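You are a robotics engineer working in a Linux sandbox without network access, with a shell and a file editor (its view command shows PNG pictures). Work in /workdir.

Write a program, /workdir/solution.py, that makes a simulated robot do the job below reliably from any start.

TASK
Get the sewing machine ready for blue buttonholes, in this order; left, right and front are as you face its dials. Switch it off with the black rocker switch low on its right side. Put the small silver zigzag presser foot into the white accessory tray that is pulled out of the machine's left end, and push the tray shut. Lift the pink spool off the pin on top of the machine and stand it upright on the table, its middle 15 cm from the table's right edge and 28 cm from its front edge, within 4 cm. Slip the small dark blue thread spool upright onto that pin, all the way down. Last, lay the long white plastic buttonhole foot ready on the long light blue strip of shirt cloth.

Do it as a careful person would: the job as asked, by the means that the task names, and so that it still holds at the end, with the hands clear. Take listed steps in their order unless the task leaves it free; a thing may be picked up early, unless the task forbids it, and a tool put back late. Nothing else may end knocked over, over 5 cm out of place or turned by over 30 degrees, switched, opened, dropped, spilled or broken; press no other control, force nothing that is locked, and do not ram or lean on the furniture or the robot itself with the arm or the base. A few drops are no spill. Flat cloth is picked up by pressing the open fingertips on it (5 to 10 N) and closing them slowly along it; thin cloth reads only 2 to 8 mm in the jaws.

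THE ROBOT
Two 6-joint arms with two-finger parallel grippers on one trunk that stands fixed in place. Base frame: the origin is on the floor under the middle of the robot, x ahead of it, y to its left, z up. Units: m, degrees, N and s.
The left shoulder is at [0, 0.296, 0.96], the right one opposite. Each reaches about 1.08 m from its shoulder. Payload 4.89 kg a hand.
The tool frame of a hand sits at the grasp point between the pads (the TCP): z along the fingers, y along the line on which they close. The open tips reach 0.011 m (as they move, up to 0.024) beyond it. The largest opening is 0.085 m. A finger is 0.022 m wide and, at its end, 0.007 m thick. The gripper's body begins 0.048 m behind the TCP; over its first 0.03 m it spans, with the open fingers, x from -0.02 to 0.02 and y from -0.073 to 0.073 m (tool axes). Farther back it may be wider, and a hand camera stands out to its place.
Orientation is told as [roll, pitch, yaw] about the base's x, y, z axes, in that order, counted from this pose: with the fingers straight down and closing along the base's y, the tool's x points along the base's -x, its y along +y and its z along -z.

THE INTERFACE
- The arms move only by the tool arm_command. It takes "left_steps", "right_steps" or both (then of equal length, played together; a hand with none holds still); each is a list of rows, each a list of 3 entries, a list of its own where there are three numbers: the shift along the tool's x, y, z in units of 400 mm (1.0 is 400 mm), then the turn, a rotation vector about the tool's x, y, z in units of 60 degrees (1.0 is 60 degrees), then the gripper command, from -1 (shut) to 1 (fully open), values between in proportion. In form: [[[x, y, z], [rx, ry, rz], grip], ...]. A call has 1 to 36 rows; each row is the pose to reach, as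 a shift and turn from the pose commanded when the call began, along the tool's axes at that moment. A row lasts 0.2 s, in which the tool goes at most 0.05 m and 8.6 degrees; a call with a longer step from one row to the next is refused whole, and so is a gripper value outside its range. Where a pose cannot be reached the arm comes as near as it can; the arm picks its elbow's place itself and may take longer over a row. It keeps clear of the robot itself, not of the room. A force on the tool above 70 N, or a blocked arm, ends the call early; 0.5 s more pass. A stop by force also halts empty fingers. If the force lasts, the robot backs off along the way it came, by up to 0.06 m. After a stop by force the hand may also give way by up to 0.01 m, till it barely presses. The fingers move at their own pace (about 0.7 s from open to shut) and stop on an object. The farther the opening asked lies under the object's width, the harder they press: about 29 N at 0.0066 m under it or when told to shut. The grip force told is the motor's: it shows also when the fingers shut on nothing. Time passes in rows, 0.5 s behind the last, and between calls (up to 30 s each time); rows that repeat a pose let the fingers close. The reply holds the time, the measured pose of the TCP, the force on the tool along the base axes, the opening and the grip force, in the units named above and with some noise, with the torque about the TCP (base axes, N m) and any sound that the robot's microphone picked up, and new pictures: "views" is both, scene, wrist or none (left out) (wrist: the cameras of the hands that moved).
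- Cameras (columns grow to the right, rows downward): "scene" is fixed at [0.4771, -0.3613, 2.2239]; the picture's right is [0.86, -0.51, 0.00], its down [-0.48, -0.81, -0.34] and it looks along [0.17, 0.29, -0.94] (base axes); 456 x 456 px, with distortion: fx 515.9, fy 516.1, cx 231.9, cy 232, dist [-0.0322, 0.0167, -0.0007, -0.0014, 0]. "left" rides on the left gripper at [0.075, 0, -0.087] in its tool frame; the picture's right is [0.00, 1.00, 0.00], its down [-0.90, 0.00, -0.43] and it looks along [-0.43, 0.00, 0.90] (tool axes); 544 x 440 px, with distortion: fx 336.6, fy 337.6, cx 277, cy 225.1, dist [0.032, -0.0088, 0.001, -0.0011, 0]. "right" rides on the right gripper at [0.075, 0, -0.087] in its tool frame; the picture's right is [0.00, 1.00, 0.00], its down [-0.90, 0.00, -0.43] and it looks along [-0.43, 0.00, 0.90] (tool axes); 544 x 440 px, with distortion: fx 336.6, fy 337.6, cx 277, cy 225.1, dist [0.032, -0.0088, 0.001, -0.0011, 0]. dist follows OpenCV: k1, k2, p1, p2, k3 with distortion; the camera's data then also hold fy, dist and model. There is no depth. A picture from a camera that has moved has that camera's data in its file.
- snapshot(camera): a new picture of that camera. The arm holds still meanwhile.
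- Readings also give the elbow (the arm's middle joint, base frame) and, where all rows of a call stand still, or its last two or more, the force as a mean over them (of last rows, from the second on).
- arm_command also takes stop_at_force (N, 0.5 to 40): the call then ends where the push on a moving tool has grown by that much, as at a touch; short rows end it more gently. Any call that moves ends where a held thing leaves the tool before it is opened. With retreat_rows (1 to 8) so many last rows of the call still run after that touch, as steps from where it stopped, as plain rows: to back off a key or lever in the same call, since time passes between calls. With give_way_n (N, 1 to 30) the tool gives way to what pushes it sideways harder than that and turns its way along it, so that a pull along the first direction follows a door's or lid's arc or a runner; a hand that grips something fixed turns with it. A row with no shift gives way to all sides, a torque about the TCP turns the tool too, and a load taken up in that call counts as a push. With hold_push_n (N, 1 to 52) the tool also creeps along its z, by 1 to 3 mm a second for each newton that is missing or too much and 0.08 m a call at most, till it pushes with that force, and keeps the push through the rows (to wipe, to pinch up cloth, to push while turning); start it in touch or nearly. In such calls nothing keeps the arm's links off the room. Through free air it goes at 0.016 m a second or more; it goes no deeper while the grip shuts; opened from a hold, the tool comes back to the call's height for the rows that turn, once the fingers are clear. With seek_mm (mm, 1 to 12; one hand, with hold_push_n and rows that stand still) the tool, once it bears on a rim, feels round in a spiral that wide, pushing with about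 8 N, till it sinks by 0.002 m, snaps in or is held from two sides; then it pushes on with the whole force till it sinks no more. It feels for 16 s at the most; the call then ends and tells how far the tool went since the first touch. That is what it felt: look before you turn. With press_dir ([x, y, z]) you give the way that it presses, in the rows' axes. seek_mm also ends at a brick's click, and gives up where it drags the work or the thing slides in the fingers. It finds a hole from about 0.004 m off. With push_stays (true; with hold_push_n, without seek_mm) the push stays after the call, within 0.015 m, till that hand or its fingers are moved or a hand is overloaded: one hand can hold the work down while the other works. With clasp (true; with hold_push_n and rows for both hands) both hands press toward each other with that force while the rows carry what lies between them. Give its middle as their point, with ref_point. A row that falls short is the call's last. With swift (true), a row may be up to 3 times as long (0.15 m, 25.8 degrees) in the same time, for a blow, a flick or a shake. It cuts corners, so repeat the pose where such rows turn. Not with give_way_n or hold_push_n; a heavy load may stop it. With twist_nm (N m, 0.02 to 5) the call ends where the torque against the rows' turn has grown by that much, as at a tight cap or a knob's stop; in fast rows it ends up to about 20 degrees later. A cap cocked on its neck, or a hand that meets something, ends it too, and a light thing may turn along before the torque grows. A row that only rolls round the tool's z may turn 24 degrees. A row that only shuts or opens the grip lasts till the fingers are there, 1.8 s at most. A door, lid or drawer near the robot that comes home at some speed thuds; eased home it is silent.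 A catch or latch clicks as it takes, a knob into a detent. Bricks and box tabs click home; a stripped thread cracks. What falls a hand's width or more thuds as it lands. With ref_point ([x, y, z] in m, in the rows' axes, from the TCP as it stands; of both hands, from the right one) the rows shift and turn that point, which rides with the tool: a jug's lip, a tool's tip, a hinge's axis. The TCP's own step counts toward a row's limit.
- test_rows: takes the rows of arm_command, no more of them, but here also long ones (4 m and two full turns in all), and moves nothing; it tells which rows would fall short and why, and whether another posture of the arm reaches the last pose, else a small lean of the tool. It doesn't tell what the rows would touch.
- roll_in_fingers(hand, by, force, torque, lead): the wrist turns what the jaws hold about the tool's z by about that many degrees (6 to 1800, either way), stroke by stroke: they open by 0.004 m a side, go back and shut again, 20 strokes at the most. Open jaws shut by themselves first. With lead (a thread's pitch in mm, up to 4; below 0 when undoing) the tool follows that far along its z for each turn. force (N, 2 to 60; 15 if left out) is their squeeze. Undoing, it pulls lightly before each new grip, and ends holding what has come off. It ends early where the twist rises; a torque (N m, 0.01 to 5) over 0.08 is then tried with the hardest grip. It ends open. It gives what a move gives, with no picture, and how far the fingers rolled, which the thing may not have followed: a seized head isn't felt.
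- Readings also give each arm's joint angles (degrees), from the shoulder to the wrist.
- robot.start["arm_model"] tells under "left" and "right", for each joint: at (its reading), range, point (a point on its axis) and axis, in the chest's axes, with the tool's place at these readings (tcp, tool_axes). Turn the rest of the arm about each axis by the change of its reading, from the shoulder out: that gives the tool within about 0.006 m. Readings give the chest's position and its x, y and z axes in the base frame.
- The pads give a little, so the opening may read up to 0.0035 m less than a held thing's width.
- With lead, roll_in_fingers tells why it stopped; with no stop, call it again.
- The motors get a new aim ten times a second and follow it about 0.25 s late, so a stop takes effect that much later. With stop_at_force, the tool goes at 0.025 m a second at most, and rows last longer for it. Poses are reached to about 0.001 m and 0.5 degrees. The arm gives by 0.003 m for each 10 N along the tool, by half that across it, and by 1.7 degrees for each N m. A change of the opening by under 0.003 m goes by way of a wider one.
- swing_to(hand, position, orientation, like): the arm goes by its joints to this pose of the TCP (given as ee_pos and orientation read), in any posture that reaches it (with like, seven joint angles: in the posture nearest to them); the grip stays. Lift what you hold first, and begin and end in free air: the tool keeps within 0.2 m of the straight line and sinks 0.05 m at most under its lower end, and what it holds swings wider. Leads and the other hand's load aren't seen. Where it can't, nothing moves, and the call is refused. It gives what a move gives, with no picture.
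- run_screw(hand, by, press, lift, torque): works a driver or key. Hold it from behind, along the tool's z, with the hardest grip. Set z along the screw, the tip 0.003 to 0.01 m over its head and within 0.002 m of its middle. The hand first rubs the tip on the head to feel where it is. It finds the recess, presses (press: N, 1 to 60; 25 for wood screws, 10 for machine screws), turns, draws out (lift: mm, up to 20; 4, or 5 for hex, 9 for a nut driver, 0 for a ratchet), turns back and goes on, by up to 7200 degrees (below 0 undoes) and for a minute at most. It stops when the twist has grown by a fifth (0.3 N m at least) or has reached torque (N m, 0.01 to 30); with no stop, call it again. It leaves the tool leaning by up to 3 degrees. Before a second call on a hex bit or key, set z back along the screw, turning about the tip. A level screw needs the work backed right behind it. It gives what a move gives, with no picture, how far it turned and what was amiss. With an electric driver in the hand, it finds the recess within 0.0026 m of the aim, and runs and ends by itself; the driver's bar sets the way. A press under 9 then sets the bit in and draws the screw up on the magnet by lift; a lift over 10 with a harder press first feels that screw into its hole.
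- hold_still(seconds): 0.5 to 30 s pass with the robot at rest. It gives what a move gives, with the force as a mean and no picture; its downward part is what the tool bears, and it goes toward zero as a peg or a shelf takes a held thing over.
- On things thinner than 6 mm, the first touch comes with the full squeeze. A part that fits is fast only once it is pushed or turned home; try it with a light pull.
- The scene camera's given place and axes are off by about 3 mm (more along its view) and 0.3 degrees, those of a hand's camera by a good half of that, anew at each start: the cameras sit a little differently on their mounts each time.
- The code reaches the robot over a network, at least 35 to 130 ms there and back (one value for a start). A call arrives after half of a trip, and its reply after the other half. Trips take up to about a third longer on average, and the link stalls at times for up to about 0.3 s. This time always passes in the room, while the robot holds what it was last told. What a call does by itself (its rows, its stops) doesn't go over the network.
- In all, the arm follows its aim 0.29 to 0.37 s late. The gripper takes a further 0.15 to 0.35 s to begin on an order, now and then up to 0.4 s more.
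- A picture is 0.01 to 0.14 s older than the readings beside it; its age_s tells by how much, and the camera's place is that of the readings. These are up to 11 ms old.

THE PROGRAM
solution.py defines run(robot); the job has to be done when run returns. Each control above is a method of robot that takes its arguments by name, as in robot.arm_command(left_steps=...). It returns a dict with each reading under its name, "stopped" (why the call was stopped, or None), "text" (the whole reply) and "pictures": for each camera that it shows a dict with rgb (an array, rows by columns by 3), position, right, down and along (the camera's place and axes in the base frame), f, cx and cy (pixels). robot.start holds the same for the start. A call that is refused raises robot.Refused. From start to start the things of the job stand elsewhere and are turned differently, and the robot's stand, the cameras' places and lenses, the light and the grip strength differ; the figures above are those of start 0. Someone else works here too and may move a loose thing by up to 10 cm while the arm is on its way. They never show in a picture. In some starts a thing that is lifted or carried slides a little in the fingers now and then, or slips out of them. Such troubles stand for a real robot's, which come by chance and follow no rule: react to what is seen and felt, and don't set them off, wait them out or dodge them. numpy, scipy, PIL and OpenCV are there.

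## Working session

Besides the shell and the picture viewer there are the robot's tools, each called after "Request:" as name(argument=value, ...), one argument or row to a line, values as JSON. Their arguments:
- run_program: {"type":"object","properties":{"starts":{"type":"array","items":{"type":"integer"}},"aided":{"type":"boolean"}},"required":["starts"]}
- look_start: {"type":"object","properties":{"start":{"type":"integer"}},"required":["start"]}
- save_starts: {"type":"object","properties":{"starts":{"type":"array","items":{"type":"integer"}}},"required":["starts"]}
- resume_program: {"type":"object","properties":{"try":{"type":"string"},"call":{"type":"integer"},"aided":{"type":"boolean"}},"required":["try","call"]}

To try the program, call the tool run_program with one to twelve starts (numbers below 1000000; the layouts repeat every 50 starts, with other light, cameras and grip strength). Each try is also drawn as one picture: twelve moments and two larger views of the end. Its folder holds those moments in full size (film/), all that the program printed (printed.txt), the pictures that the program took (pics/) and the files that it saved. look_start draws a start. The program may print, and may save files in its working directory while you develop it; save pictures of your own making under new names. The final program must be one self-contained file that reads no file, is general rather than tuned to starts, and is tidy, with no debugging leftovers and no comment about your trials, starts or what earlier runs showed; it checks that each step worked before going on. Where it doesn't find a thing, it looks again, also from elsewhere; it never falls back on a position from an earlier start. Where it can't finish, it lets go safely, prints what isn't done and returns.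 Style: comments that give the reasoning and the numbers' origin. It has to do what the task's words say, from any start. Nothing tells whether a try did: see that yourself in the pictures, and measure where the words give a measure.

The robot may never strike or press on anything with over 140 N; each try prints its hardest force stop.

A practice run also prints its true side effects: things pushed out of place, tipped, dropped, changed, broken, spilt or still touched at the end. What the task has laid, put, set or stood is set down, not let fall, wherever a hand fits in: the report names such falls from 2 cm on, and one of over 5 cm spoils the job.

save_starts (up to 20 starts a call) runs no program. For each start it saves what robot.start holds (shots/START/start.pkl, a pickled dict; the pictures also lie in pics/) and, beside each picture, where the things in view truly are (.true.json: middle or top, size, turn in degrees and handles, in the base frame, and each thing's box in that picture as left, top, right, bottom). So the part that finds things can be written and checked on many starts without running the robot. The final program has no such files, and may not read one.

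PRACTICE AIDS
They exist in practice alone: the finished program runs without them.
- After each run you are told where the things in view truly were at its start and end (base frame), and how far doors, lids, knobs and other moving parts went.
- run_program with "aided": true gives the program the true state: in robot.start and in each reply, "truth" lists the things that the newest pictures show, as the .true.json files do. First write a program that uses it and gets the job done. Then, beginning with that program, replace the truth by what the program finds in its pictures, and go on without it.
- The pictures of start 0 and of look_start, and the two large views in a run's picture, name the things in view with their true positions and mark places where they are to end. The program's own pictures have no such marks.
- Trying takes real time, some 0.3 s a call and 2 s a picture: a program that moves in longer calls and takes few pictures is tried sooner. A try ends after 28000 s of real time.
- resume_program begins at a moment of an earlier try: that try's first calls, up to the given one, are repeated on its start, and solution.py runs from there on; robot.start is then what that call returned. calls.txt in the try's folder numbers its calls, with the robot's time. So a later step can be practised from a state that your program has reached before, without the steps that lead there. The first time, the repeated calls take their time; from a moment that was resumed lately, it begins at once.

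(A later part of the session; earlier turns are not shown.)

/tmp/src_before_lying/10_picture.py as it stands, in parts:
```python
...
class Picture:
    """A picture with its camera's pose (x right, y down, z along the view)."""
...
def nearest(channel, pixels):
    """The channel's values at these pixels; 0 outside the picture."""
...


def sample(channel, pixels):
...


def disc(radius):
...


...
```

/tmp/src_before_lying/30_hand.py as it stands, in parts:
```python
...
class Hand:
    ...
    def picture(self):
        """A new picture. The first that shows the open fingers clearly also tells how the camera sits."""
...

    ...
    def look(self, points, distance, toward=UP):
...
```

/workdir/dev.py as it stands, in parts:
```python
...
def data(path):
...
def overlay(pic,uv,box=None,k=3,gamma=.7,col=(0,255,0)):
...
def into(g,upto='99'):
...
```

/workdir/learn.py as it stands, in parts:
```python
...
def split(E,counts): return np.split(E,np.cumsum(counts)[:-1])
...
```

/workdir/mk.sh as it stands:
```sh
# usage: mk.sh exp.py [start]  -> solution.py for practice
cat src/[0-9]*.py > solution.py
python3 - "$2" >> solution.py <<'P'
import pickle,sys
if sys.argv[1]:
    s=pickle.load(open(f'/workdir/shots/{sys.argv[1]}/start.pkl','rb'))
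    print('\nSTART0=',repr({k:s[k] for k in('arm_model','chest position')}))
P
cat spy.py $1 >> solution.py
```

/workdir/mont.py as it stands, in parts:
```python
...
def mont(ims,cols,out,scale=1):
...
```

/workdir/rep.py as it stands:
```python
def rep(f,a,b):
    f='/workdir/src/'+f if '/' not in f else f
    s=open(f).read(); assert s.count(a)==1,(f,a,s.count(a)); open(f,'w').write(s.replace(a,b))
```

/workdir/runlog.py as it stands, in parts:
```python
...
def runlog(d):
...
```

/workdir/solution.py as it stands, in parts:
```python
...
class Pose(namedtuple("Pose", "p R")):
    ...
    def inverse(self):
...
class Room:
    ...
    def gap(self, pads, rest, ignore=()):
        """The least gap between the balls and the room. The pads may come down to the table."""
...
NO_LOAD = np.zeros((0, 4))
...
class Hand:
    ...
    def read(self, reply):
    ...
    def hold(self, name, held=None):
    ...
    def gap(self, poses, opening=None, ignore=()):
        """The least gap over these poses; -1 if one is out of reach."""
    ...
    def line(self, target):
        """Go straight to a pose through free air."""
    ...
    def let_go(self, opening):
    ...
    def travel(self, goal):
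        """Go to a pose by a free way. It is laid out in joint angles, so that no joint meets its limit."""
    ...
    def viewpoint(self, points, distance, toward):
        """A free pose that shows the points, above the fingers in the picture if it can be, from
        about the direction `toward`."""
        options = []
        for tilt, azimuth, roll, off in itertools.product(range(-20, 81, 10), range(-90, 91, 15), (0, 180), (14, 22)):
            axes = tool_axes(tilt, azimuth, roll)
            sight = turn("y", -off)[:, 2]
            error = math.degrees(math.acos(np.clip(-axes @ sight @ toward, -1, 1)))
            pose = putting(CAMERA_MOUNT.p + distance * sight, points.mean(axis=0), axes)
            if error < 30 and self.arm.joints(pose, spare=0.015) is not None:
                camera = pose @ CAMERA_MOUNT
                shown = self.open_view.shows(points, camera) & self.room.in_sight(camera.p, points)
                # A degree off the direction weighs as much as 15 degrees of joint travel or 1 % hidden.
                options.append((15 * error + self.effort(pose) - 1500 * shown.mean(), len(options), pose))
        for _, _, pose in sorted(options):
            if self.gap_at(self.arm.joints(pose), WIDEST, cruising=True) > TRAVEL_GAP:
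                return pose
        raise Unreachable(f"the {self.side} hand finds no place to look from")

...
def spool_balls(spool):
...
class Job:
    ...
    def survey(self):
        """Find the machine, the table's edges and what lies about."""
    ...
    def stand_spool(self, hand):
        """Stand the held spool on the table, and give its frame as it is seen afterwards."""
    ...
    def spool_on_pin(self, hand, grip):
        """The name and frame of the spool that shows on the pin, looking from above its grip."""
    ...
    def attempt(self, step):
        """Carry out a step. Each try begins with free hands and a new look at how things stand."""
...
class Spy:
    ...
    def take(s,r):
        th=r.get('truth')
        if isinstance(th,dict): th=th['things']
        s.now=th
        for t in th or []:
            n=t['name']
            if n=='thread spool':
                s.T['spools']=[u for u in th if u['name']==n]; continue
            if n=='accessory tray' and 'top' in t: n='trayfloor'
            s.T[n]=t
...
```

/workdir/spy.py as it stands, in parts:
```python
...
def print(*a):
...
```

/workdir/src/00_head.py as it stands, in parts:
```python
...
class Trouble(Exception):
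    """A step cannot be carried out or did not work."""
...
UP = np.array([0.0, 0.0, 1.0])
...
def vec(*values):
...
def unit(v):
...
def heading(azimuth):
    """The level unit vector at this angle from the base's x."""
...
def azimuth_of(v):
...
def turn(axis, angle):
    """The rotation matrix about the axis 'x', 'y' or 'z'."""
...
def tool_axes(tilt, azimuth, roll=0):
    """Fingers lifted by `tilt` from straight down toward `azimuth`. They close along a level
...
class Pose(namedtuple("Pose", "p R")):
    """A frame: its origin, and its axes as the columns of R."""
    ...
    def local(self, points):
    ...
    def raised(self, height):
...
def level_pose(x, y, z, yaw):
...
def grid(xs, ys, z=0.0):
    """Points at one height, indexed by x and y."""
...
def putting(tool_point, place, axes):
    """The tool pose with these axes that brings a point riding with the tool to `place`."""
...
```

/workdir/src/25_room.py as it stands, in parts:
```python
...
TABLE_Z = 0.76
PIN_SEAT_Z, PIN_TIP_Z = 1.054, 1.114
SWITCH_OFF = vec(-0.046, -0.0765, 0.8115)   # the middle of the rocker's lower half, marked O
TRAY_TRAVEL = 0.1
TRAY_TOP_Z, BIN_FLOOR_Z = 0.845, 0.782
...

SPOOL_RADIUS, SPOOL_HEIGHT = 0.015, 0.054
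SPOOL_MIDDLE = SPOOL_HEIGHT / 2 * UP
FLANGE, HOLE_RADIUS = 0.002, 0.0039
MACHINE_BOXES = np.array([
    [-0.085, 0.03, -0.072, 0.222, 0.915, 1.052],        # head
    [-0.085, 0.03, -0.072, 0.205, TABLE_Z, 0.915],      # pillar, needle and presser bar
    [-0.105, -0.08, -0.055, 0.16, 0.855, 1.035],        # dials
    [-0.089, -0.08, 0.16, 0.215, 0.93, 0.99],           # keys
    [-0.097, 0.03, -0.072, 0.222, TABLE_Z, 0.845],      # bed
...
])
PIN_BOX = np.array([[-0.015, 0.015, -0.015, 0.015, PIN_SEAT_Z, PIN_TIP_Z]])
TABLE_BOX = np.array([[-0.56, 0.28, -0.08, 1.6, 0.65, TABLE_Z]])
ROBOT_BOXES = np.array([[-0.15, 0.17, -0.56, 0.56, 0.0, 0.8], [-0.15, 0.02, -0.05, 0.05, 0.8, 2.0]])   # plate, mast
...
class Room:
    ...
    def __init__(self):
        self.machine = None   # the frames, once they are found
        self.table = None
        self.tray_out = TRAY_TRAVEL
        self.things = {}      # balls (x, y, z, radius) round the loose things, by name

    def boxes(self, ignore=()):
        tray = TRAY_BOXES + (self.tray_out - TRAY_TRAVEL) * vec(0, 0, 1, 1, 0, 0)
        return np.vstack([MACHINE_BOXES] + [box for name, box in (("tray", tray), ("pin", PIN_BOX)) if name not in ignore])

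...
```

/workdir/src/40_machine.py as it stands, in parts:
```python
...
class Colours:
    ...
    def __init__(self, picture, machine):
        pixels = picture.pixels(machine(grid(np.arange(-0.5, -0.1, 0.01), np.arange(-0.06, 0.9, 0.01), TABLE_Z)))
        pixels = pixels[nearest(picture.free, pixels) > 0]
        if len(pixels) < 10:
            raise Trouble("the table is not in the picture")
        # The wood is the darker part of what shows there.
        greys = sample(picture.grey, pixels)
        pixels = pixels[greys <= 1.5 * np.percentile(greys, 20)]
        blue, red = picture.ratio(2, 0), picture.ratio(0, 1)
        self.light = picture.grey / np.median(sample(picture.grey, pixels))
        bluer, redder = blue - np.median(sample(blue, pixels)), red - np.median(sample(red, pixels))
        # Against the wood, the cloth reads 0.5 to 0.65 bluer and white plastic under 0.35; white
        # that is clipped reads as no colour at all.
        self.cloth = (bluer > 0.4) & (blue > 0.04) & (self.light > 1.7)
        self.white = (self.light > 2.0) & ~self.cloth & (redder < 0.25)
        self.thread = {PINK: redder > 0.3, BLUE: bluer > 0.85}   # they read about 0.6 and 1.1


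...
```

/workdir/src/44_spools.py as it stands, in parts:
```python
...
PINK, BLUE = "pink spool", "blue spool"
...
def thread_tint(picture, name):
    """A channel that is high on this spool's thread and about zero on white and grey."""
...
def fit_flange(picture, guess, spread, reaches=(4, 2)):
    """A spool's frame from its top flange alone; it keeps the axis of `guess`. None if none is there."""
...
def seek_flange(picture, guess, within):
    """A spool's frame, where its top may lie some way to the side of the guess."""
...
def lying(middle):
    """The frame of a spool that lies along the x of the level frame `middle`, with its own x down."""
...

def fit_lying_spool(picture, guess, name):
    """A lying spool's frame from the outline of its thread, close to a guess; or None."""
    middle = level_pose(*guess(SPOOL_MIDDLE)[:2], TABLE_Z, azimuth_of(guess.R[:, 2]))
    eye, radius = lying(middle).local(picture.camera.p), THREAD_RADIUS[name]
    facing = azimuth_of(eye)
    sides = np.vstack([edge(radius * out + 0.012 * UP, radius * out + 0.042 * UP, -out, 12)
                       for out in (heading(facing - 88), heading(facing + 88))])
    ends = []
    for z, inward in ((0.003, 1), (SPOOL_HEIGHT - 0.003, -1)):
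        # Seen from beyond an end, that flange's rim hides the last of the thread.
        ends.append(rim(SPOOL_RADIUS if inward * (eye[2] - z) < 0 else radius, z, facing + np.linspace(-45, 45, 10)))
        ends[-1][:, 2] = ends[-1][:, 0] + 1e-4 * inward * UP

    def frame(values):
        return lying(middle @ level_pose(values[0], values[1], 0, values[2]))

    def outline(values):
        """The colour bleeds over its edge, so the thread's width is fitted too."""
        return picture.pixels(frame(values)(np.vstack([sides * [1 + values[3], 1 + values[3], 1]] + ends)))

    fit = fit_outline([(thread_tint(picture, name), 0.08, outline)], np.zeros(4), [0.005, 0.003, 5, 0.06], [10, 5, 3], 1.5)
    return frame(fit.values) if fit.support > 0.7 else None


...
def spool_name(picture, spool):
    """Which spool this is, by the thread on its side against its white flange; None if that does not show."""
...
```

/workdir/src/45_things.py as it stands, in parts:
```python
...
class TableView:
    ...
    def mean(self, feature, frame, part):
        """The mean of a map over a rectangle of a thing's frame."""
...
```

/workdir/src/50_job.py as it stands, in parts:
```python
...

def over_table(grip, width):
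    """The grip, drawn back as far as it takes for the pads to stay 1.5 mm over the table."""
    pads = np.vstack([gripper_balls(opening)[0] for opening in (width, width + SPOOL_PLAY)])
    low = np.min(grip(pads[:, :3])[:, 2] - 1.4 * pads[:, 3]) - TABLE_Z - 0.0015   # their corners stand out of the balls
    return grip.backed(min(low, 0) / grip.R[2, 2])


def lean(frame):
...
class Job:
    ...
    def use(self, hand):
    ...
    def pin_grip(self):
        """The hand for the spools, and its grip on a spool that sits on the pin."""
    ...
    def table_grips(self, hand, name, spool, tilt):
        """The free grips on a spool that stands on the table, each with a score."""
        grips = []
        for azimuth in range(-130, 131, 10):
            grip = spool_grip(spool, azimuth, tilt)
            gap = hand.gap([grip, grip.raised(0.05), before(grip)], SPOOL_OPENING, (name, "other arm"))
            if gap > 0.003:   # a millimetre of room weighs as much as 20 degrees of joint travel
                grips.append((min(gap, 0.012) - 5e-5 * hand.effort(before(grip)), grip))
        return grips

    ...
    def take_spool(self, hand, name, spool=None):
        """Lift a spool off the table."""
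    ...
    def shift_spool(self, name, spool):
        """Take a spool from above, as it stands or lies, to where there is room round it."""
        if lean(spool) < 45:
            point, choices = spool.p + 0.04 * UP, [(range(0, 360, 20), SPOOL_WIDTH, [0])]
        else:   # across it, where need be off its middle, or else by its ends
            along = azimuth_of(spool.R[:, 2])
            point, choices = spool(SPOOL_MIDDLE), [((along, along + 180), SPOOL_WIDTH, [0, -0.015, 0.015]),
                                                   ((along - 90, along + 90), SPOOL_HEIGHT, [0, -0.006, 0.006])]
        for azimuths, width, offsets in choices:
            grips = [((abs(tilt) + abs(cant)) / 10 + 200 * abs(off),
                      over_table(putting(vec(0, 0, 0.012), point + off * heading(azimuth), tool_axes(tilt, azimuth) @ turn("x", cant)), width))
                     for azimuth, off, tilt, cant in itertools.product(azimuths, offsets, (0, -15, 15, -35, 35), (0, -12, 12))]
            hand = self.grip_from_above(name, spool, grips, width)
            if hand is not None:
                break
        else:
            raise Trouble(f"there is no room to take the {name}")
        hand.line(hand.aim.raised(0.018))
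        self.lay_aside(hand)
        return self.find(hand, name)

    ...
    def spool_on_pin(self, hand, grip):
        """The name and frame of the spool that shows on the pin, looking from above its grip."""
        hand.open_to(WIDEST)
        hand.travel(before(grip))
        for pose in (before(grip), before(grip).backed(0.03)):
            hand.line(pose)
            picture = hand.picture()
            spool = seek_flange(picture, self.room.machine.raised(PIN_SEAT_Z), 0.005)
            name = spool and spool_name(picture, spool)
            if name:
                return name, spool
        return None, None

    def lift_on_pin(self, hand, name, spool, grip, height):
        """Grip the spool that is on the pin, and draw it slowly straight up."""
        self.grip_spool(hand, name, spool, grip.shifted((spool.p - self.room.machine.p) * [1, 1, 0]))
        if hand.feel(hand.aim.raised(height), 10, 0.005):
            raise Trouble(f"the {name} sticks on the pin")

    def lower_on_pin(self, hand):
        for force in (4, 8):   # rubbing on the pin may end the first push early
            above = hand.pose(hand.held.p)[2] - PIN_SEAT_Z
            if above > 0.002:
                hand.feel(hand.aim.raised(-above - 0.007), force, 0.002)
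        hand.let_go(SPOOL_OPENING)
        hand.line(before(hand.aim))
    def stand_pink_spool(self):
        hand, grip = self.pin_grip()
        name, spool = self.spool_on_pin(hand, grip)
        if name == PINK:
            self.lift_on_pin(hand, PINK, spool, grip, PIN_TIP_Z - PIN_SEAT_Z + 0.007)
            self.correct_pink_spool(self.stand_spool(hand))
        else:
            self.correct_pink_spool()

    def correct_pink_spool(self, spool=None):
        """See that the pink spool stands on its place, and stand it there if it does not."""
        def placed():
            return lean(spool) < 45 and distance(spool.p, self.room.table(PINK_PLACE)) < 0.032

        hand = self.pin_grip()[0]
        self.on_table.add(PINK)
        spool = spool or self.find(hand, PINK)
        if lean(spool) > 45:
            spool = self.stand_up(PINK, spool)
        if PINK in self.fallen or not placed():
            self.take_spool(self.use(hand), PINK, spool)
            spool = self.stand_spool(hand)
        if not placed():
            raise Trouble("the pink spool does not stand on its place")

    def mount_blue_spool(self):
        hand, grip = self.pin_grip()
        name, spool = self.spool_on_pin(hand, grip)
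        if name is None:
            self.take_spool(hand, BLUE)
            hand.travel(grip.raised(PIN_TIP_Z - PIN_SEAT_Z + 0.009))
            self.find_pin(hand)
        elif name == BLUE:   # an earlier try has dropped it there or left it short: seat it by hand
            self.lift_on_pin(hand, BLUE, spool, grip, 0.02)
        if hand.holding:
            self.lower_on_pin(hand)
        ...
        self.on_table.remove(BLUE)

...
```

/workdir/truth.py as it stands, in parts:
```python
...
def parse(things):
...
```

```bash
cd /workdir; cp -r src src_bak_0200; python3 - <<'P'
from rep import rep
rep('40_machine.py','''        pixels = picture.pixels(machine(grid(np.arange(-0.5, -0.1, 0.01), np.arange(-0.06, 0.9, 0.01), TABLE_Z)))
        pixels = pixels[nearest(picture.free, pixels) > 0]
        if len(pixels) < 10:
            raise Trouble("the table is not in the picture")
''','''        pixels = picture.pixels(machine(grid(np.arange(-0.5, -0.1, 0.01), np.arange(-0.06, 0.9, 0.01), TABLE_Z)))
        pixels = pixels[nearest(picture.free, pixels) > 0]
        if len(pixels) < 10:   # the bare front of the table is out of view
            pixels = np.argwhere(picture.free)[::50, ::-1]
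''')
rep('25_room.py','''SPOOL_RADIUS, SPOOL_HEIGHT = 0.015, 0.054
''','''TOP_X, TOP_Y = (-0.085, 0.03), (-0.072, 0.222)   # the machine's flat top, round the pin

SPOOL_RADIUS, SPOOL_HEIGHT = 0.015, 0.054
''')
rep('25_room.py','''    [-0.085, 0.03, -0.072, 0.222, 0.915, 1.052],        # head''','''    [*TOP_X, *TOP_Y, 0.915, 1.052],                     # head''')
rep('25_room.py','''PIN_BOX = np.array([[-0.015, 0.015, -0.015, 0.015, PIN_SEAT_Z, PIN_TIP_Z]])
''','')
rep('25_room.py','''        self.things = {}      # balls''','''        self.pin_radius = SPOOL_RADIUS   # with what is on it
        self.things = {}      # balls''')
rep('25_room.py','''        return np.vstack([MACHINE_BOXES] + [box for name, box in (("tray", tray), ("pin", PIN_BOX)) if name not in ignore])''',
'''        pin = np.r_[self.pin_radius * vec(-1, 1, -1, 1), PIN_SEAT_Z, PIN_TIP_Z]
        return np.vstack([MACHINE_BOXES] + [box for name, box in (("tray", tray), ("pin", pin)) if name not in ignore])''')
rep('25_room.py','''PIN_SEAT_Z, PIN_TIP_Z = 1.054, 1.114
''','''PIN_SEAT_Z, PIN_TIP_Z, PIN_RADIUS = 1.054, 1.114, 0.0025
''')
rep('44_spools.py','''def fit_lying_spool(picture, guess, name):
    """A lying spool's frame from the outline of its thread, close to a guess; or None."""
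    middle = level_pose(*guess(SPOOL_MIDDLE)[:2], TABLE_Z, azimuth_of(guess.R[:, 2]))
''','''def ground_under(spool):
    return PIN_SEAT_Z if spool.p[2] > TRAY_TOP_Z else TABLE_Z


def fit_lying_spool(picture, guess, name):
    """A lying spool's frame from the outline of its thread, close to a guess; or None."""
    middle = level_pose(*guess(SPOOL_MIDDLE)[:2], ground_under(guess), azimuth_of(guess.R[:, 2]))
''')
open('src/44_spools.py','a').write('''

def find_on_machine(picture, machine, name):
    """The frame of a spool that stands or lies on the machine's top; or None."""
    tint = thread_tint(picture, name)
    top = machine(grid(np.arange(*TOP_X, 0.001), np.arange(*TOP_Y, 0.001), PIN_SEAT_Z))
    # As it would look from straight above if all were as high as a lying spool's axis, one pixel a millimetre.
    thread = sample(tint, picture.pixels(top + SPOOL_RADIUS * UP)) - np.median(sample(tint, picture.pixels(top))) > 0.38
    count, labels = cv2.connectedComponents(cv2.morphologyEx(np.uint8(thread), cv2.MORPH_OPEN, disc(4)))
    for patch in (top[labels == label] for label in range(1, count)):
        # The thread of an upright spool seems to stretch away from the camera, beginning at its foot.
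        away = unit((patch.mean(axis=0) - picture.camera.p) * [1, 1, 0])
        foot = patch[patch @ away < np.min(patch @ away) + 0.01].mean(axis=0)
        spool = seek_flange(picture, Pose(foot + 0.022 * away, machine.R), 0.016)
        spool = spool and fit_flange(picture, spool.raised(PIN_SEAT_Z - spool.p[2]), [0.003, 0.003, 1e-5])
        if spool is not None and spool_name(picture, spool) == name:
            return spool
        centre, size, angle = cv2.minAreaRect(np.float32(1000 * patch[:, :2]))
        guess = lying(level_pose(*vec(*centre) / 1000, PIN_SEAT_Z, angle + 90 * (size[0] < size[1])))
        spool = fit_lying_spool(picture, guess, name)
        if spool is not None:
            return spool
    return None
''')
rep('50_job.py','''def over_table(grip, width):
    """The grip, drawn back as far as it takes for the pads to stay 1.5 mm over the table."""''','''def over_ground(grip, width, ground):
    """The grip, drawn back as far as it takes for the pads to stay 1.5 mm over this height."""''')
rep('50_job.py','''- TABLE_Z - 0.0015   # their''','''- ground - 0.0015   # their''')
rep('50_job.py','''            grips = [((abs(tilt) + abs(cant)) / 10 + 200 * abs(off),
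                      over_table(putting(vec(0, 0, 0.012), point + off * heading(azimuth), tool_axes(tilt, azimuth) @ turn("x", cant)), width))
                     for azimuth, off, tilt, cant in itertools.product(azimuths, offsets, (0, -15, 15, -35, 35), (0, -12, 12))]
''','''            grips = []
            for azimuth, off, tilt, cant in itertools.product(azimuths, offsets, (0, -15, 15, -35, 35, -55), (0, -12, 12)):
                grip = putting(vec(0, 0, 0.012), point + off * heading(azimuth), tool_axes(tilt, azimuth) @ turn("x", cant))
                grips.append(((abs(tilt) + abs(cant)) / 10 + 200 * abs(off), over_ground(grip, width, ground_under(spool))))
''')
rep('50_job.py','''            name = spool and spool_name(picture, spool)
            if name:
                return name, spool
        return None, None
''','''            name = spool and spool_name(picture, spool)
            if name:
                self.room.pin_radius = SPOOL_RADIUS
                return name, spool
        self.room.pin_radius = PIN_RADIUS
        return None, None

    def take_off_machine(self, hand, name):
        """A spool that has slipped may have come down on the machine's top. Take it from there to the table."""
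        machine = self.room.machine
        top = machine(grid(np.linspace(*TOP_X, 4), np.linspace(*TOP_Y, 8), PIN_SEAT_Z + SPOOL_RADIUS))
        for side in (0, -0.6) if name in self.fallen else ():
            spool = find_on_machine(hand.look(top, 0.28, machine.R @ unit(vec(-1, side, 1.2))), machine, name)
            if spool is not None:
                self.shift_spool(name, spool)
                break
''')
rep('50_job.py','''        else:
            self.correct_pink_spool()
''','''        else:
            self.on_table.add(PINK)
            self.take_off_machine(hand, PINK)
            self.correct_pink_spool()
''')
rep('50_job.py','''        hand = self.pin_grip()[0]
        self.on_table.add(PINK)
''','''        hand = self.pin_grip()[0]
''')
rep('50_job.py','''        if name is None:
            self.take_spool(hand, BLUE)
''','''        if name is None:
            self.take_off_machine(hand, BLUE)
            self.take_spool(self.use(hand), BLUE)
''')
P
cat > t25.py <<'P'
from dev import *
from runlog import runlog
into(globals())
L=runlog('runs/026_start78')
for l in L:
    if 'spool_on_pin' in l['tag'] or l['n'] in(3,6,11):
        pic=Picture(data(l['path'])); M=Pose(*(l['machine'] or L[5]['machine']))
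        import time;t=time.time()
        r=[find_on_machine(pic,M,n) for n in(PINK,BLUE)]
        print(l['n'],[None if s is None else (M.local(s.p).round(4),round(lean(s))) for s in r],round(time.time()-t,1))
        if l['n']>100: break
P
python3 t25.py
```

```text
3 [(array([ 0.0537, -0.0178,  1.069 ]), 90), None] 1.1
6 [(array([0.0078, 0.0023, 1.069 ]), 90), None] 0.9
11 [(array([ 0.0058, -0.002 ,  1.054 ]), 0), None] 0.7
78 [None, None] 0.0
92 [None, None] 0.0
94 [None, None] 0.0
130 [None, None] 0.0
```

```bash
cd /workdir; cat > t25.py <<'P'
from dev import *
from runlog import runlog
from mont import mont
into(globals())
L=runlog('runs/026_start78'); ims=[]
for l in L:
    if l['n'] in(11,78,92,94):
        pic=Picture(data(l['path'])); M=Pose(*(l['machine'] or L[5]['machine']))
        tint=thread_tint(pic,PINK); top = M(grid(np.arange(*TOP_X, 0.001), np.arange(*TOP_Y, 0.001), PIN_SEAT_Z))
        print(l['path'],np.median(sample(tint,pic.pixels(top))),tint.max())
        ims+=[overlay(pic,pic.pixels(top[::10,::10]),k=1), np.uint8(np.clip(tint*200,0,255))]
mont(ims,4,'v/a.png',.8)
P
python3 t25.py
```

```text
runs/026_start78/pics/014_right 0.05641327 1.1576433
runs/026_start78/pics/102_right 0.059158646 1.1460543
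runs/026_start78/pics/119_right 0.059990223 1.1549525
runs/026_start78/pics/121_right 0.059603598 1.1181657
```

View /workdir/v/a.png

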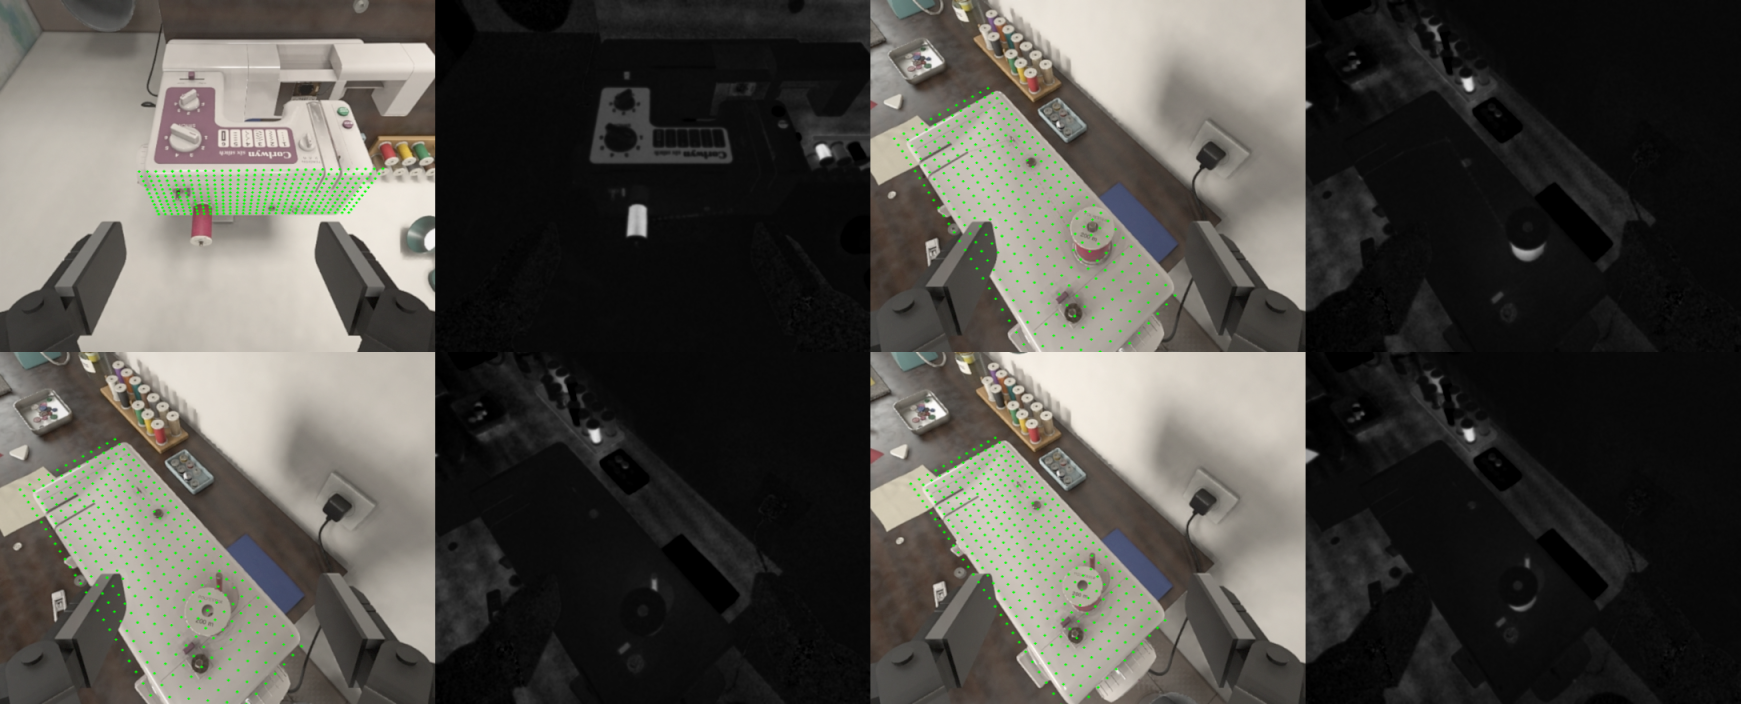

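```bash
cd /workdir; cat > e9.py <<'P'
def put_on_top(j,h,rng,lie):
    """practice only: set the held spool on the machine's top"""
    name=h.holding
    for up in (.003,.009,.012,.016,.022):
      for _ in range(300):
        mid=level_pose(*j.room.machine([rng.uniform(-.06,.012),rng.uniform(-.05,.1),PIN_SEAT_Z]),rng.uniform(0,360))
        sp=lying(mid) if lie else mid
        if lie: sp=sp@level_pose(0,0,0,rng.choice([0,0,rng.uniform(-60,60)]))
        end=(sp@h.held.inverse()).raised(up)
        if j.room.gap(spool_balls(sp.raised(.01)),NO_LOAD)>.003 and h.gap([end,end.raised(.08)],.046)>.001:
            try: h.travel(end.raised(.08))
            except Unreachable: continue
            h.hold(None); h.line(end); h.let_go(.046); h.line(end.raised(.08)); j.seen[name]=level_pose(*mid.p[:2],TABLE_Z,0); j.fallen.add(name); print(' PUT',name,lie,up,mid.p.round(3),round(mid.yaw)); return
    print('no place'); j.stand_spool(h)
_f=find_on_machine
def find_on_machine(p,m,n):
    v=_f(p,m,n); print('   = on_machine',v and (v(SPOOL_MIDDLE).round(4),round(lean(v)),round(azimuth_of(v.R[:,2]))),[(t['centre'],t.get('tilt')) for t in SPY[0].now or [] if t['name']=='thread spool' and t['centre'][2]>1]); return v
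SPY=[]
def run(robot):
    r=Spy(robot); SPY.append(r); j=Job(r); j.survey(); rng=np.random.default_rng(int(j.room.machine.p[0]*1e5))
    j.attempt(j.shut_tray)
    j.attempt(j.stand_pink_spool)
    h,g=j.pin_grip(); j.spool_on_pin(h,g)
    for k in range(4):
        name=(BLUE,PINK)[k//2]
        j.attempt(lambda:j.take_spool(j.use(h),name)); put_on_top(j,h,rng,k%2)
        j.attempt(lambda:j.take_off_machine(j.use(h),name))
        print('round',k,'fallen',j.fallen)
    j.attempt(j.correct_pink_spool)
P
bash mk.sh e9.py; python3 -c "import ast;ast.parse(open('solution.py').read())"
```

```text
(no output)
```

Request:
run_program(
  starts=[4,28,9],
  aided=true,
)

```text
start 4: the program crashed; ended at 1388 s after 571 calls; force stops 0; side effects: spool pink tipped; spool blue tipped; spool pink was dropped, not set down; thread spool was let fall 30 cm into its place; picture: runs/027_start4/film.png
truly, at the start (base frame, m): power switch middle [0.774, -0.099, 0.818], turned to 12.0 degrees (shut -12.0, open 12.0); zigzag presser foot middle [0.469, 0.261, 0.763], turned 127.0 degrees; accessory tray top [0.779, 0.262, 0.782], turned -90.0 degrees; accessory tray middle [0.771, 0.304, 0.812], slid to 0.1 (shut 0.0, open 0.1); thread spool middle [0.82, -0.026, 1.081], turned -59.0 degrees; table right end top [0.635, 0.09, 0.76], turned -90.0 degrees; thread spool middle [0.535, 0.048, 0.787], turned -60.0 degrees; spool pin top [0.82, -0.026, 1.054], turned -90.0 degrees; white buttonhole foot middle [0.61, 0.138, 0.764], turned 129.0 degrees; shirt placket strip middle [0.382, 0.115, 0.761]; stitch dial middle [0.731, -0.046, 1.0], turned to -60.0 degrees (shut -100.0, open 100.0); winder spindle middle [0.776, -0.056, 1.06], turned to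 -0.0 degrees (shut 0.0, open 360.0); bobbin winder middle [0.776, -0.049, 1.056], slid to 0.0 (shut 0.0, open 0.01)
truly, at the end (base frame, m): power switch middle [0.774, -0.099, 0.818], turned to 12.0 degrees (shut -12.0, open 12.0); zigzag presser foot middle [0.469, 0.261, 0.763], turned 127.0 degrees; accessory tray middle [0.771, 0.204, 0.812], slid to 0.0 (shut 0.0, open 0.1); thread spool middle [0.961, 0.016, 0.776], turned 177.0 degrees; table right end top [0.635, 0.09, 0.76], turned -90.0 degrees; thread spool middle [0.513, -0.021, 0.774], turned -90.0 degrees; spool pin top [0.82, -0.026, 1.054], turned -90.0 degrees; white buttonhole foot middle [0.61, 0.138, 0.764], turned 129.0 degrees; shirt placket strip middle [0.382, 0.115, 0.761]; small button middle [0.61, 0.378, 0.761], turned -27.0 degrees; cotton sample piece middle [0.67, 0.482, 0.76]; cloth offcut middle [0.639, 0.667, 0.761]; tailors chalk middle [0.719, 0.622, 0.763], turned -64.0 degrees; large button middle [0.715, 0.385, 0.761], turned -77.0 degrees; lint brush middle [0.599, 0.758, 0.763], turned -78.0 degrees; thimble middle [0.68, 0.765, 0.771], turned -90.0 degrees
truly, parts that move: power switch turns from -12 (shut) to 12 (open) degrees: 12 at the start, 12 to 12 on the way, 12 at the end; accessory tray slides from 0 (shut) to 100 (open) mm: 100 at the start, -0 to 100 on the way, 0 at the end; stitch dial turns from -100 (shut) to 100 (open) degrees: -60 at the start, -60 to -60 on the way, -60 at the end; winder spindle turns from 0 (shut) to 360 (open) degrees: -0 at the start, -0 to -0 on the way, -0 at the end; bobbin winder slides from 0 (shut) to 10 (open) mm: 0 at the start, 0 to 0 on the way, 0 at the end; thread tension dial turns from -50 (shut) to 50 (open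) degrees: -0 at the start, -0 to -0 on the way, -0 at the end; reverse key slides from 0 (shut) to 3 (open) mm: -0 at the start, -0 to -0 on the way, -0 at the end; hand wheel turns from 0 (shut) to 360 (open) degrees: 0 at the start, 0 to 0 on the way, 0 at the end
round 0 fallen set()
round 1 fallen set()
Trouble: the fingers missed the pink spool.
round 2 fallen set()
round 3 fallen {'pink spool'}
Trouble: the pink spool is nowhere to be seen on the table.
Trouble: the pink spool is nowhere to be seen on the table.
Trouble: the pink spool is nowhere to be seen on the table.
Trouble: the pink spool is nowhere to be seen on the table.
Trouble: the pink spool is nowhere to be seen on the table.
Trouble: the pink spool is nowhere to be seen on the table.
Traceback (most recent call last):
  File "solution.py", line 2214, in run
    j.attempt(j.correct_pink_spool)
    ~~~~~~~~~^^^^^^^^^^^^^^^^^^^^^^
  File "solution.py", line 2065, in attempt
    return step()
  File "solution.py", line 1988, in correct_pink_spool
    spool = spool or self.find(hand, PINK)
                     ~~~~~~~~~^^^^^^^^^^^^
  File "solution.py", line 1452, in find
    raise Trouble(f"the {name} is nowhere to be seen on the table")
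<run_path>.Trouble: the pink spool is nowhere to be seen on the table

start 28: the program crashed; ended at 270 s after 122 calls; force stops 0; side effects: spool blue tipped; picture: runs/027_start28/film.png
truly, at the start (base frame, m): power switch middle [0.874, 0.051, 0.818], turned to 12.0 degrees (shut -12.0, open 12.0); zigzag presser foot middle [0.606, 0.412, 0.763], turned 135.0 degrees; accessory tray middle [0.871, 0.454, 0.812], slid to 0.1 (shut 0.0, open 0.1); thread spool middle [0.92, 0.124, 1.081], turned -59.0 degrees; table right end top [0.735, 0.24, 0.76], turned -90.0 degrees; thread spool middle [0.591, 0.151, 0.787], turned -175.0 degrees; spool pin top [0.92, 0.124, 1.054], turned -90.0 degrees; white buttonhole foot middle [0.716, 0.333, 0.764], turned 162.0 degrees; shirt placket strip middle [0.482, 0.265, 0.761]
truly, at the end (base frame, m): power switch middle [0.874, 0.051, 0.818], turned to 12.0 degrees (shut -12.0, open 12.0); zigzag presser foot middle [0.606, 0.412, 0.763], turned 135.0 degrees; accessory tray middle [0.871, 0.354, 0.812], slid to 0.0 (shut 0.0, open 0.1); thread spool middle [0.684, 0.199, 0.787], turned 2.0 degrees; table right end top [0.735, 0.24, 0.76], turned -90.0 degrees; thread spool middle [0.757, 0.162, 0.775], turned 115.0 degrees; spool pin top [0.92, 0.124, 1.054], turned -90.0 degrees; white buttonhole foot middle [0.716, 0.333, 0.764], turned 162.0 degrees; shirt placket strip middle [0.482, 0.265, 0.761]; stitch dial middle [0.831, 0.104, 1.0], turned to -60.0 degrees (shut -100.0, open 100.0); stitch length dial middle [0.831, 0.104, 0.928], turned to 45.0 degrees (shut -90.0, open 90.0); bobbin winder middle [0.876, 0.101, 1.056], slid to 0.0 (shut 0.0, open 0.01); winder spindle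 middle [0.876, 0.094, 1.06], turned to 0.0 degrees (shut 0.0, open 360.0); speed slider middle [0.833, 0.104, 0.867], slid to -0.0 (shut -0.015, open 0.015); thread tension dial middle [0.834, 0.263, 1.008], turned to 0.0 degrees (shut -50.0, open 50.0); hand wheel middle [0.897, 0.041, 0.998], turned to -0.0 degrees (shut 0.0, open 360.0)
truly, parts that move: power switch turns from -12 (shut) to 12 (open) degrees: 12 at the start, 12 to 12 on the way, 12 at the end; accessory tray slides from 0 (shut) to 100 (open) mm: 100 at the start, -0 to 100 on the way, 0 at the end; winder spindle turns from 0 (shut) to 360 (open) degrees: -0 at the start, -0 to -0 on the way, 0 at the end; bobbin winder slides from 0 (shut) to 10 (open) mm: 0 at the start, 0 to 0 on the way, 0 at the end; stitch dial turns from -100 (shut) to 100 (open) degrees: -60 at the start, -60 to -60 on the way, -60 at the end; thread tension dial turns from -50 (shut) to 50 (open) degrees: -0 at the start, -0 to -0 on the way, 0 at the end; hand wheel turns from 0 (shut) to 360 (open) degrees: 0 at the start, 0 to 0 on the way, -0 at the end; stitch length dial turns from -90 (shut) to 90 (open) degrees: 45 at the start, 45 to 45 on the way, 45 at the end
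round 0 fallen set()
Traceback (most recent call last):
  File "solution.py", line 2211, in run
    j.attempt(lambda:j.take_spool(j.use(h),name)); put_on_top(j,h,rng,k%2)
                                                   ~~~~~~~~~~^^^^^^^^^^^^^
  File "solution.py", line 2196, in put_on_top
    try: h.travel(end.raised(.08))
         ~~~~~~~~^^^^^^^^^^^^^^^^^
  File "solution.py", line 710, in travel
    self.free_move(poses)
    ~~~~~~~~~~~~~~^^^^^^^
  File "solution.py", line 623, in free_move
    stopped = self.play(poses)
  File "solution.py", line 615, in play
    raise Slipped(name, self.pose.p)
<run_path>.Slipped: the blue spool slipped out of the fingers

start 9: the program crashed; ended at 309 s after 178 calls; force stops 0; side effects: spool blue tipped; picture: runs/027_start9/film.png
truly, at the start (base frame, m): power switch middle [0.974, -0.249, 0.818], turned to 12.0 degrees (shut -12.0, open 12.0); zigzag presser foot middle [0.772, 0.036, 0.763], turned 87.0 degrees; accessory tray top [0.979, 0.112, 0.782], turned -90.0 degrees; accessory tray middle [0.971, 0.153, 0.812], slid to 0.1 (shut 0.0, open 0.1); thread spool middle [1.02, -0.176, 1.081], turned -59.0 degrees; table right end top [0.835, -0.06, 0.76], turned -90.0 degrees; thread spool middle [0.799, -0.159, 0.787], turned -40.0 degrees; white buttonhole foot middle [0.772, 0.001, 0.764], turned 90.0 degrees; shirt placket strip middle [0.582, -0.035, 0.761]
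truly, at the end (base frame, m): power switch middle [0.974, -0.249, 0.818], turned to 12.0 degrees (shut -12.0, open 12.0); zigzag presser foot middle [0.772, 0.036, 0.763], turned 87.0 degrees; accessory tray middle [0.971, 0.053, 0.812], slid to 0.0 (shut 0.0, open 0.1); thread spool middle [0.785, -0.082, 0.787], turned 11.0 degrees; table right end top [0.835, -0.06, 0.76], turned -90.0 degrees; thread spool middle [0.972, -0.124, 1.067], turned 76.0 degrees; spool pin top [1.02, -0.176, 1.054], turned -90.0 degrees; white buttonhole foot middle [0.772, 0.001, 0.764], turned 90.0 degrees; shirt placket strip middle [0.582, -0.035, 0.761]; bobbin winder middle [0.976, -0.199, 1.056], slid to 0.0 (shut 0.0, open 0.01); winder spindle middle [0.976, -0.206, 1.06], turned to -0.0 degrees (shut 0.0, open 360.0); thread tension dial middle [0.934, -0.037, 1.008], turned to -0.0 degrees (shut -50.0, open 50.0); thread take-up lever middle [0.952, -0.002, 1.025], turned to 0.0 degrees (shut 0.0, open 48.0); stitch dial middle [0.931, -0.196, 1.0], turned to -60.0 degrees (shut -100.0, open 100.0); reverse key middle [0.937, 0.025, 0.972], slid to -0.0 (shut 0.0, open 0.003); hand wheel middle [0.997, -0.259, 0.998], turned to 0.0 degrees (shut 0.0, open 360.0)
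truly, parts that move: power switch turns from -12 (shut) to 12 (open) degrees: 12 at the start, 12 to 12 on the way, 12 at the end; accessory tray slides from 0 (shut) to 100 (open) mm: 100 at the start, -0 to 100 on the way, 0 at the end; winder spindle turns from 0 (shut) to 360 (open) degrees: -0 at the start, -0 to -0 on the way, -0 at the end; bobbin winder slides from 0 (shut) to 10 (open) mm: 0 at the start, 0 to 0 on the way, 0 at the end; stitch dial turns from -100 (shut) to 100 (open) degrees: -60 at the start, -60 to -60 on the way, -60 at the end; thread tension dial turns from -50 (shut) to 50 (open) degrees: -0 at the start, -0 to -0 on the way, -0 at the end; hand wheel turns from 0 (shut) to 360 (open) degrees: 0 at the start, 0 to 0 on the way, 0 at the end; stitch length dial turns from -90 (shut) to 90 (open) degrees: 45 at the start, 45 to 45 on the way, 45 at the end
round 0 fallen set()
Trouble: the blue spool is not where it was seen.
Trouble: the blue spool is not where it was seen.
Trouble: the blue spool is not where it was seen.
Trouble: the blue spool is not where it was seen.
Trouble: the blue spool is not where it was seen.
Trouble: the blue spool is not where it was seen.
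Traceback (most recent call last):
  File "solution.py", line 2212, in run
    j.attempt(lambda:j.take_off_machine(j.use(h),name))
    ~~~~~~~~~^^^^^^^^^^^^^^^^^^^^^^^^^^^^^^^^^^^^^^^^^^
  File "solution.py", line 2065, in attempt
    return step()
  File "solution.py", line 2212, in <lambda>
    j.attempt(lambda:j.take_off_machine(j.use(h),name))
                     ~~~~~~~~~~~~~~~~~~^^^^^^^^^^^^^^^
  File "solution.py", line 1954, in take_off_machine
    self.shift_spool(name, spool)
    ~~~~~~~~~~~~~~~~^^^^^^^^^^^^^
  File "solution.py", line 1906, in shift_spool
    hand = self.grip_from_above(name, spool, grips, width)
  File "solution.py", line 1857, in grip_from_above
    raise Trouble(f"the {name} is not where it was seen")
<run_path>.Trouble: the blue spool is not where it was seen
```

```bash
cd /workdir; for s in 4 28 9; do echo == $s; grep -A1 "PUT\|on_machine\|^Trouble\|^round" runs/027_start$s/spy.txt | grep "PUT\|on_machine\|^Trouble\|^round" | cut -c1-200 | head -22; done; sed 's/  */ /g' runs/027_start4/spy.txt | grep -B8 -A3 -m1 "fingers missed" | cut -c1-200; python3 runlog.py runs/027_start9 4 0.8 take_off_machine
```

```text
== 4
 PUT blue spool 0 0.003 [ 0.824 -0.06   1.054] -21
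   = on_machine (array([ 0.822 , -0.0597,  1.081 ]), 0, 0) [([0.823, -0.06, 1.08], 0)]
round 0 fallen set()
 PUT blue spool 1 0.022 [0.765 0.034 1.054] -75
   = on_machine (array([0.8216, 0.0516, 1.069 ]), 90, 115) [([0.822, 0.052, 1.068], 90)]
round 1 fallen set()
 PUT pink spool 0 0.003 [0.79  0.046 1.054] -108
   = on_machine (array([0.7869, 0.0454, 1.081 ]), 0, 0) [([0.787, 0.046, 1.08], 0)]
Trouble: the fingers missed the pink spool.
   = on_machine (array([0.7976, 0.1038, 1.081 ]), 0, 0) [([0.798, 0.104, 1.08], 0)]
round 2 fallen set()
 PUT pink spool 1 0.016 [0.821 0.038 1.054] -101
   = on_machine None []
   = on_machine None []
round 3 fallen {'pink spool'}
Trouble: the pink spool is nowhere to be seen on the table.
Trouble: the pink spool is nowhere to be seen on the table.
Trouble: the pink spool is nowhere to be seen on the table.
Trouble: the pink spool is nowhere to be seen on the table.
Trouble: the pink spool is nowhere to be seen on the table.
Trouble: the pink spool is nowhere to be seen on the table.
== 28
 PUT blue spool 0 0.003 [0.878 0.161 1.054] -54
   = on_machine (array([0.8792, 0.162 , 1.081 ]), 0, 0) [([0.879, 0.162, 1.08], 0)]
round 0 fallen set()
== 9
 PUT blue spool 0 0.003 [ 0.965 -0.155  1.054] -59
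   = on_machine (array([ 0.9648, -0.1557,  1.081 ]), 0, 0) [([0.965, -0.156, 1.08], 0)]
round 0 fallen set()
 PUT blue spool 1 0.003 [ 0.972 -0.123  1.054] 166
   = on_machine None [([0.972, -0.124, 1.067], 90)]
   = on_machine (array([ 0.9698, -0.1248,  1.069 ]), 90, 167) [([0.972, -0.124, 1.067], 90)]
Trouble: the blue spool is not where it was seen.
   = on_machine None [([0.972, -0.124, 1.067], 90)]
   = on_machine (array([ 0.9688, -0.1243,  1.069 ]), 90, 168) [([0.972, -0.124, 1.067], 90)]
Trouble: the blue spool is not where it was seen.
   = on_machine None [([0.972, -0.124, 1.067], 90)]
   = on_machine (array([ 0.9697, -0.1247,  1.069 ]), 90, 167) [([0.972, -0.124, 1.067], 90)]
Trouble: the blue spool is not where it was seen.
   = on_machine None [([0.972, -0.124, 1.067], 90)]
   = on_machine (array([ 0.9699, -0.1246,  1.069 ]), 90, 167) [([0.972, -0.124, 1.067], 90)]
Trouble: the blue spool is not where it was seen.
   = on_machine None [([0.972, -0.124, 1.067], 90)]
   = on_machine (array([ 0.9697, -0.1246,  1.069 ]), 90, 167) [([0.972, -0.124, 1.067], 90)]
Trouble: the blue spool is not where it was seen.
   = on_machine None [([0.972, -0.124, 1.067], 90)]
   = on_machine (array([ 0.9701, -0.1245,  1.069 ]), 90, 167) [([0.972, -0.124, 1.067], 90)]
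Trouble: the blue spool is not where it was seen.
 173 370.3 r 6 [0.4197, -0.4081, 1.2193] [0.1, -0.2, 0.3] F [0.1, 0.0, 0.0] w 0.0849 grip_from_above
 175 375.1 l 17 [0.7676, 0.0462, 1.1822] [12.0, 0.2, -100.1] F [-1.2, -0.3, -0.1] w 0.0853 grip_from_above
 176 snapshot left take_off_machine/shift_spool/grip_from_above
 177 376.8 l 1 [0.7679, 0.0467, 1.1822] [12.0, 0.2, -100.2] F [-0.1, 0.5, 0.1] w 0.0468 grip_from_above
 178 378.0 l 2 [0.7769, 0.047, 1.1491] [12.0, 0.2, -100.2] F [0.5, -0.1, -0.4] w 0.0468 grip_from_above
 ! MOVED thread spool [([0.787, 0.046, 1.08], 0), ([0.513, -0.021, 0.774], 90)] -> [0.798, 0.102, 1.08] 0
 179 381.1 l 12 stop=2.5 [0.7848, 0.0459, 1.1055] [12.0, 0.2, -100.2] F [0.3, -0.5, -0.4] w 0.0468 grip_from_above
 180 382.7 l 1 [0.7847, 0.0458, 1.1055] [12.0, 0.2, -100.2] F [0.4, -0.9, 0.1] w 0.0001 shut_on_spool
Trouble: the fingers missed the pink spool.
 182 388.0 l 18 [0.4181, 0.4061, 1.2193] [-0.1, -0.3, 0.1] F [-0.3, -0.3, 0.6] w 0.0001 
 184 393.3 r 17 [0.7055, 0.05, 1.2208] [-0.1, -19.6, -0.2] F [0.2, 1.0, -0.3] w 0.0849 take_off_machine
 185 snapshot right take_off_machine
21
```

```bash
cd /workdir; python3 - <<'P'
from runlog import runlog
from mont import mont
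import cv2
L=[l for l in runlog('runs/027_start9') if 'take_off_machine' in l['tag']]
print([(l['n'],l['tag'].split('/')[-1]) for l in L[:7]])
mont([cv2.imread(l['path']+'.png') for l in L[:6]],3,'v/a.png',1)
P
```

```text
[(85, 'take_off_machine'), (88, 'grip_from_above'), (104, 'find'), (127, 'take_off_machine'), (130, 'take_off_machine'), (133, 'grip_from_above'), (136, 'take_off_machine')]
```

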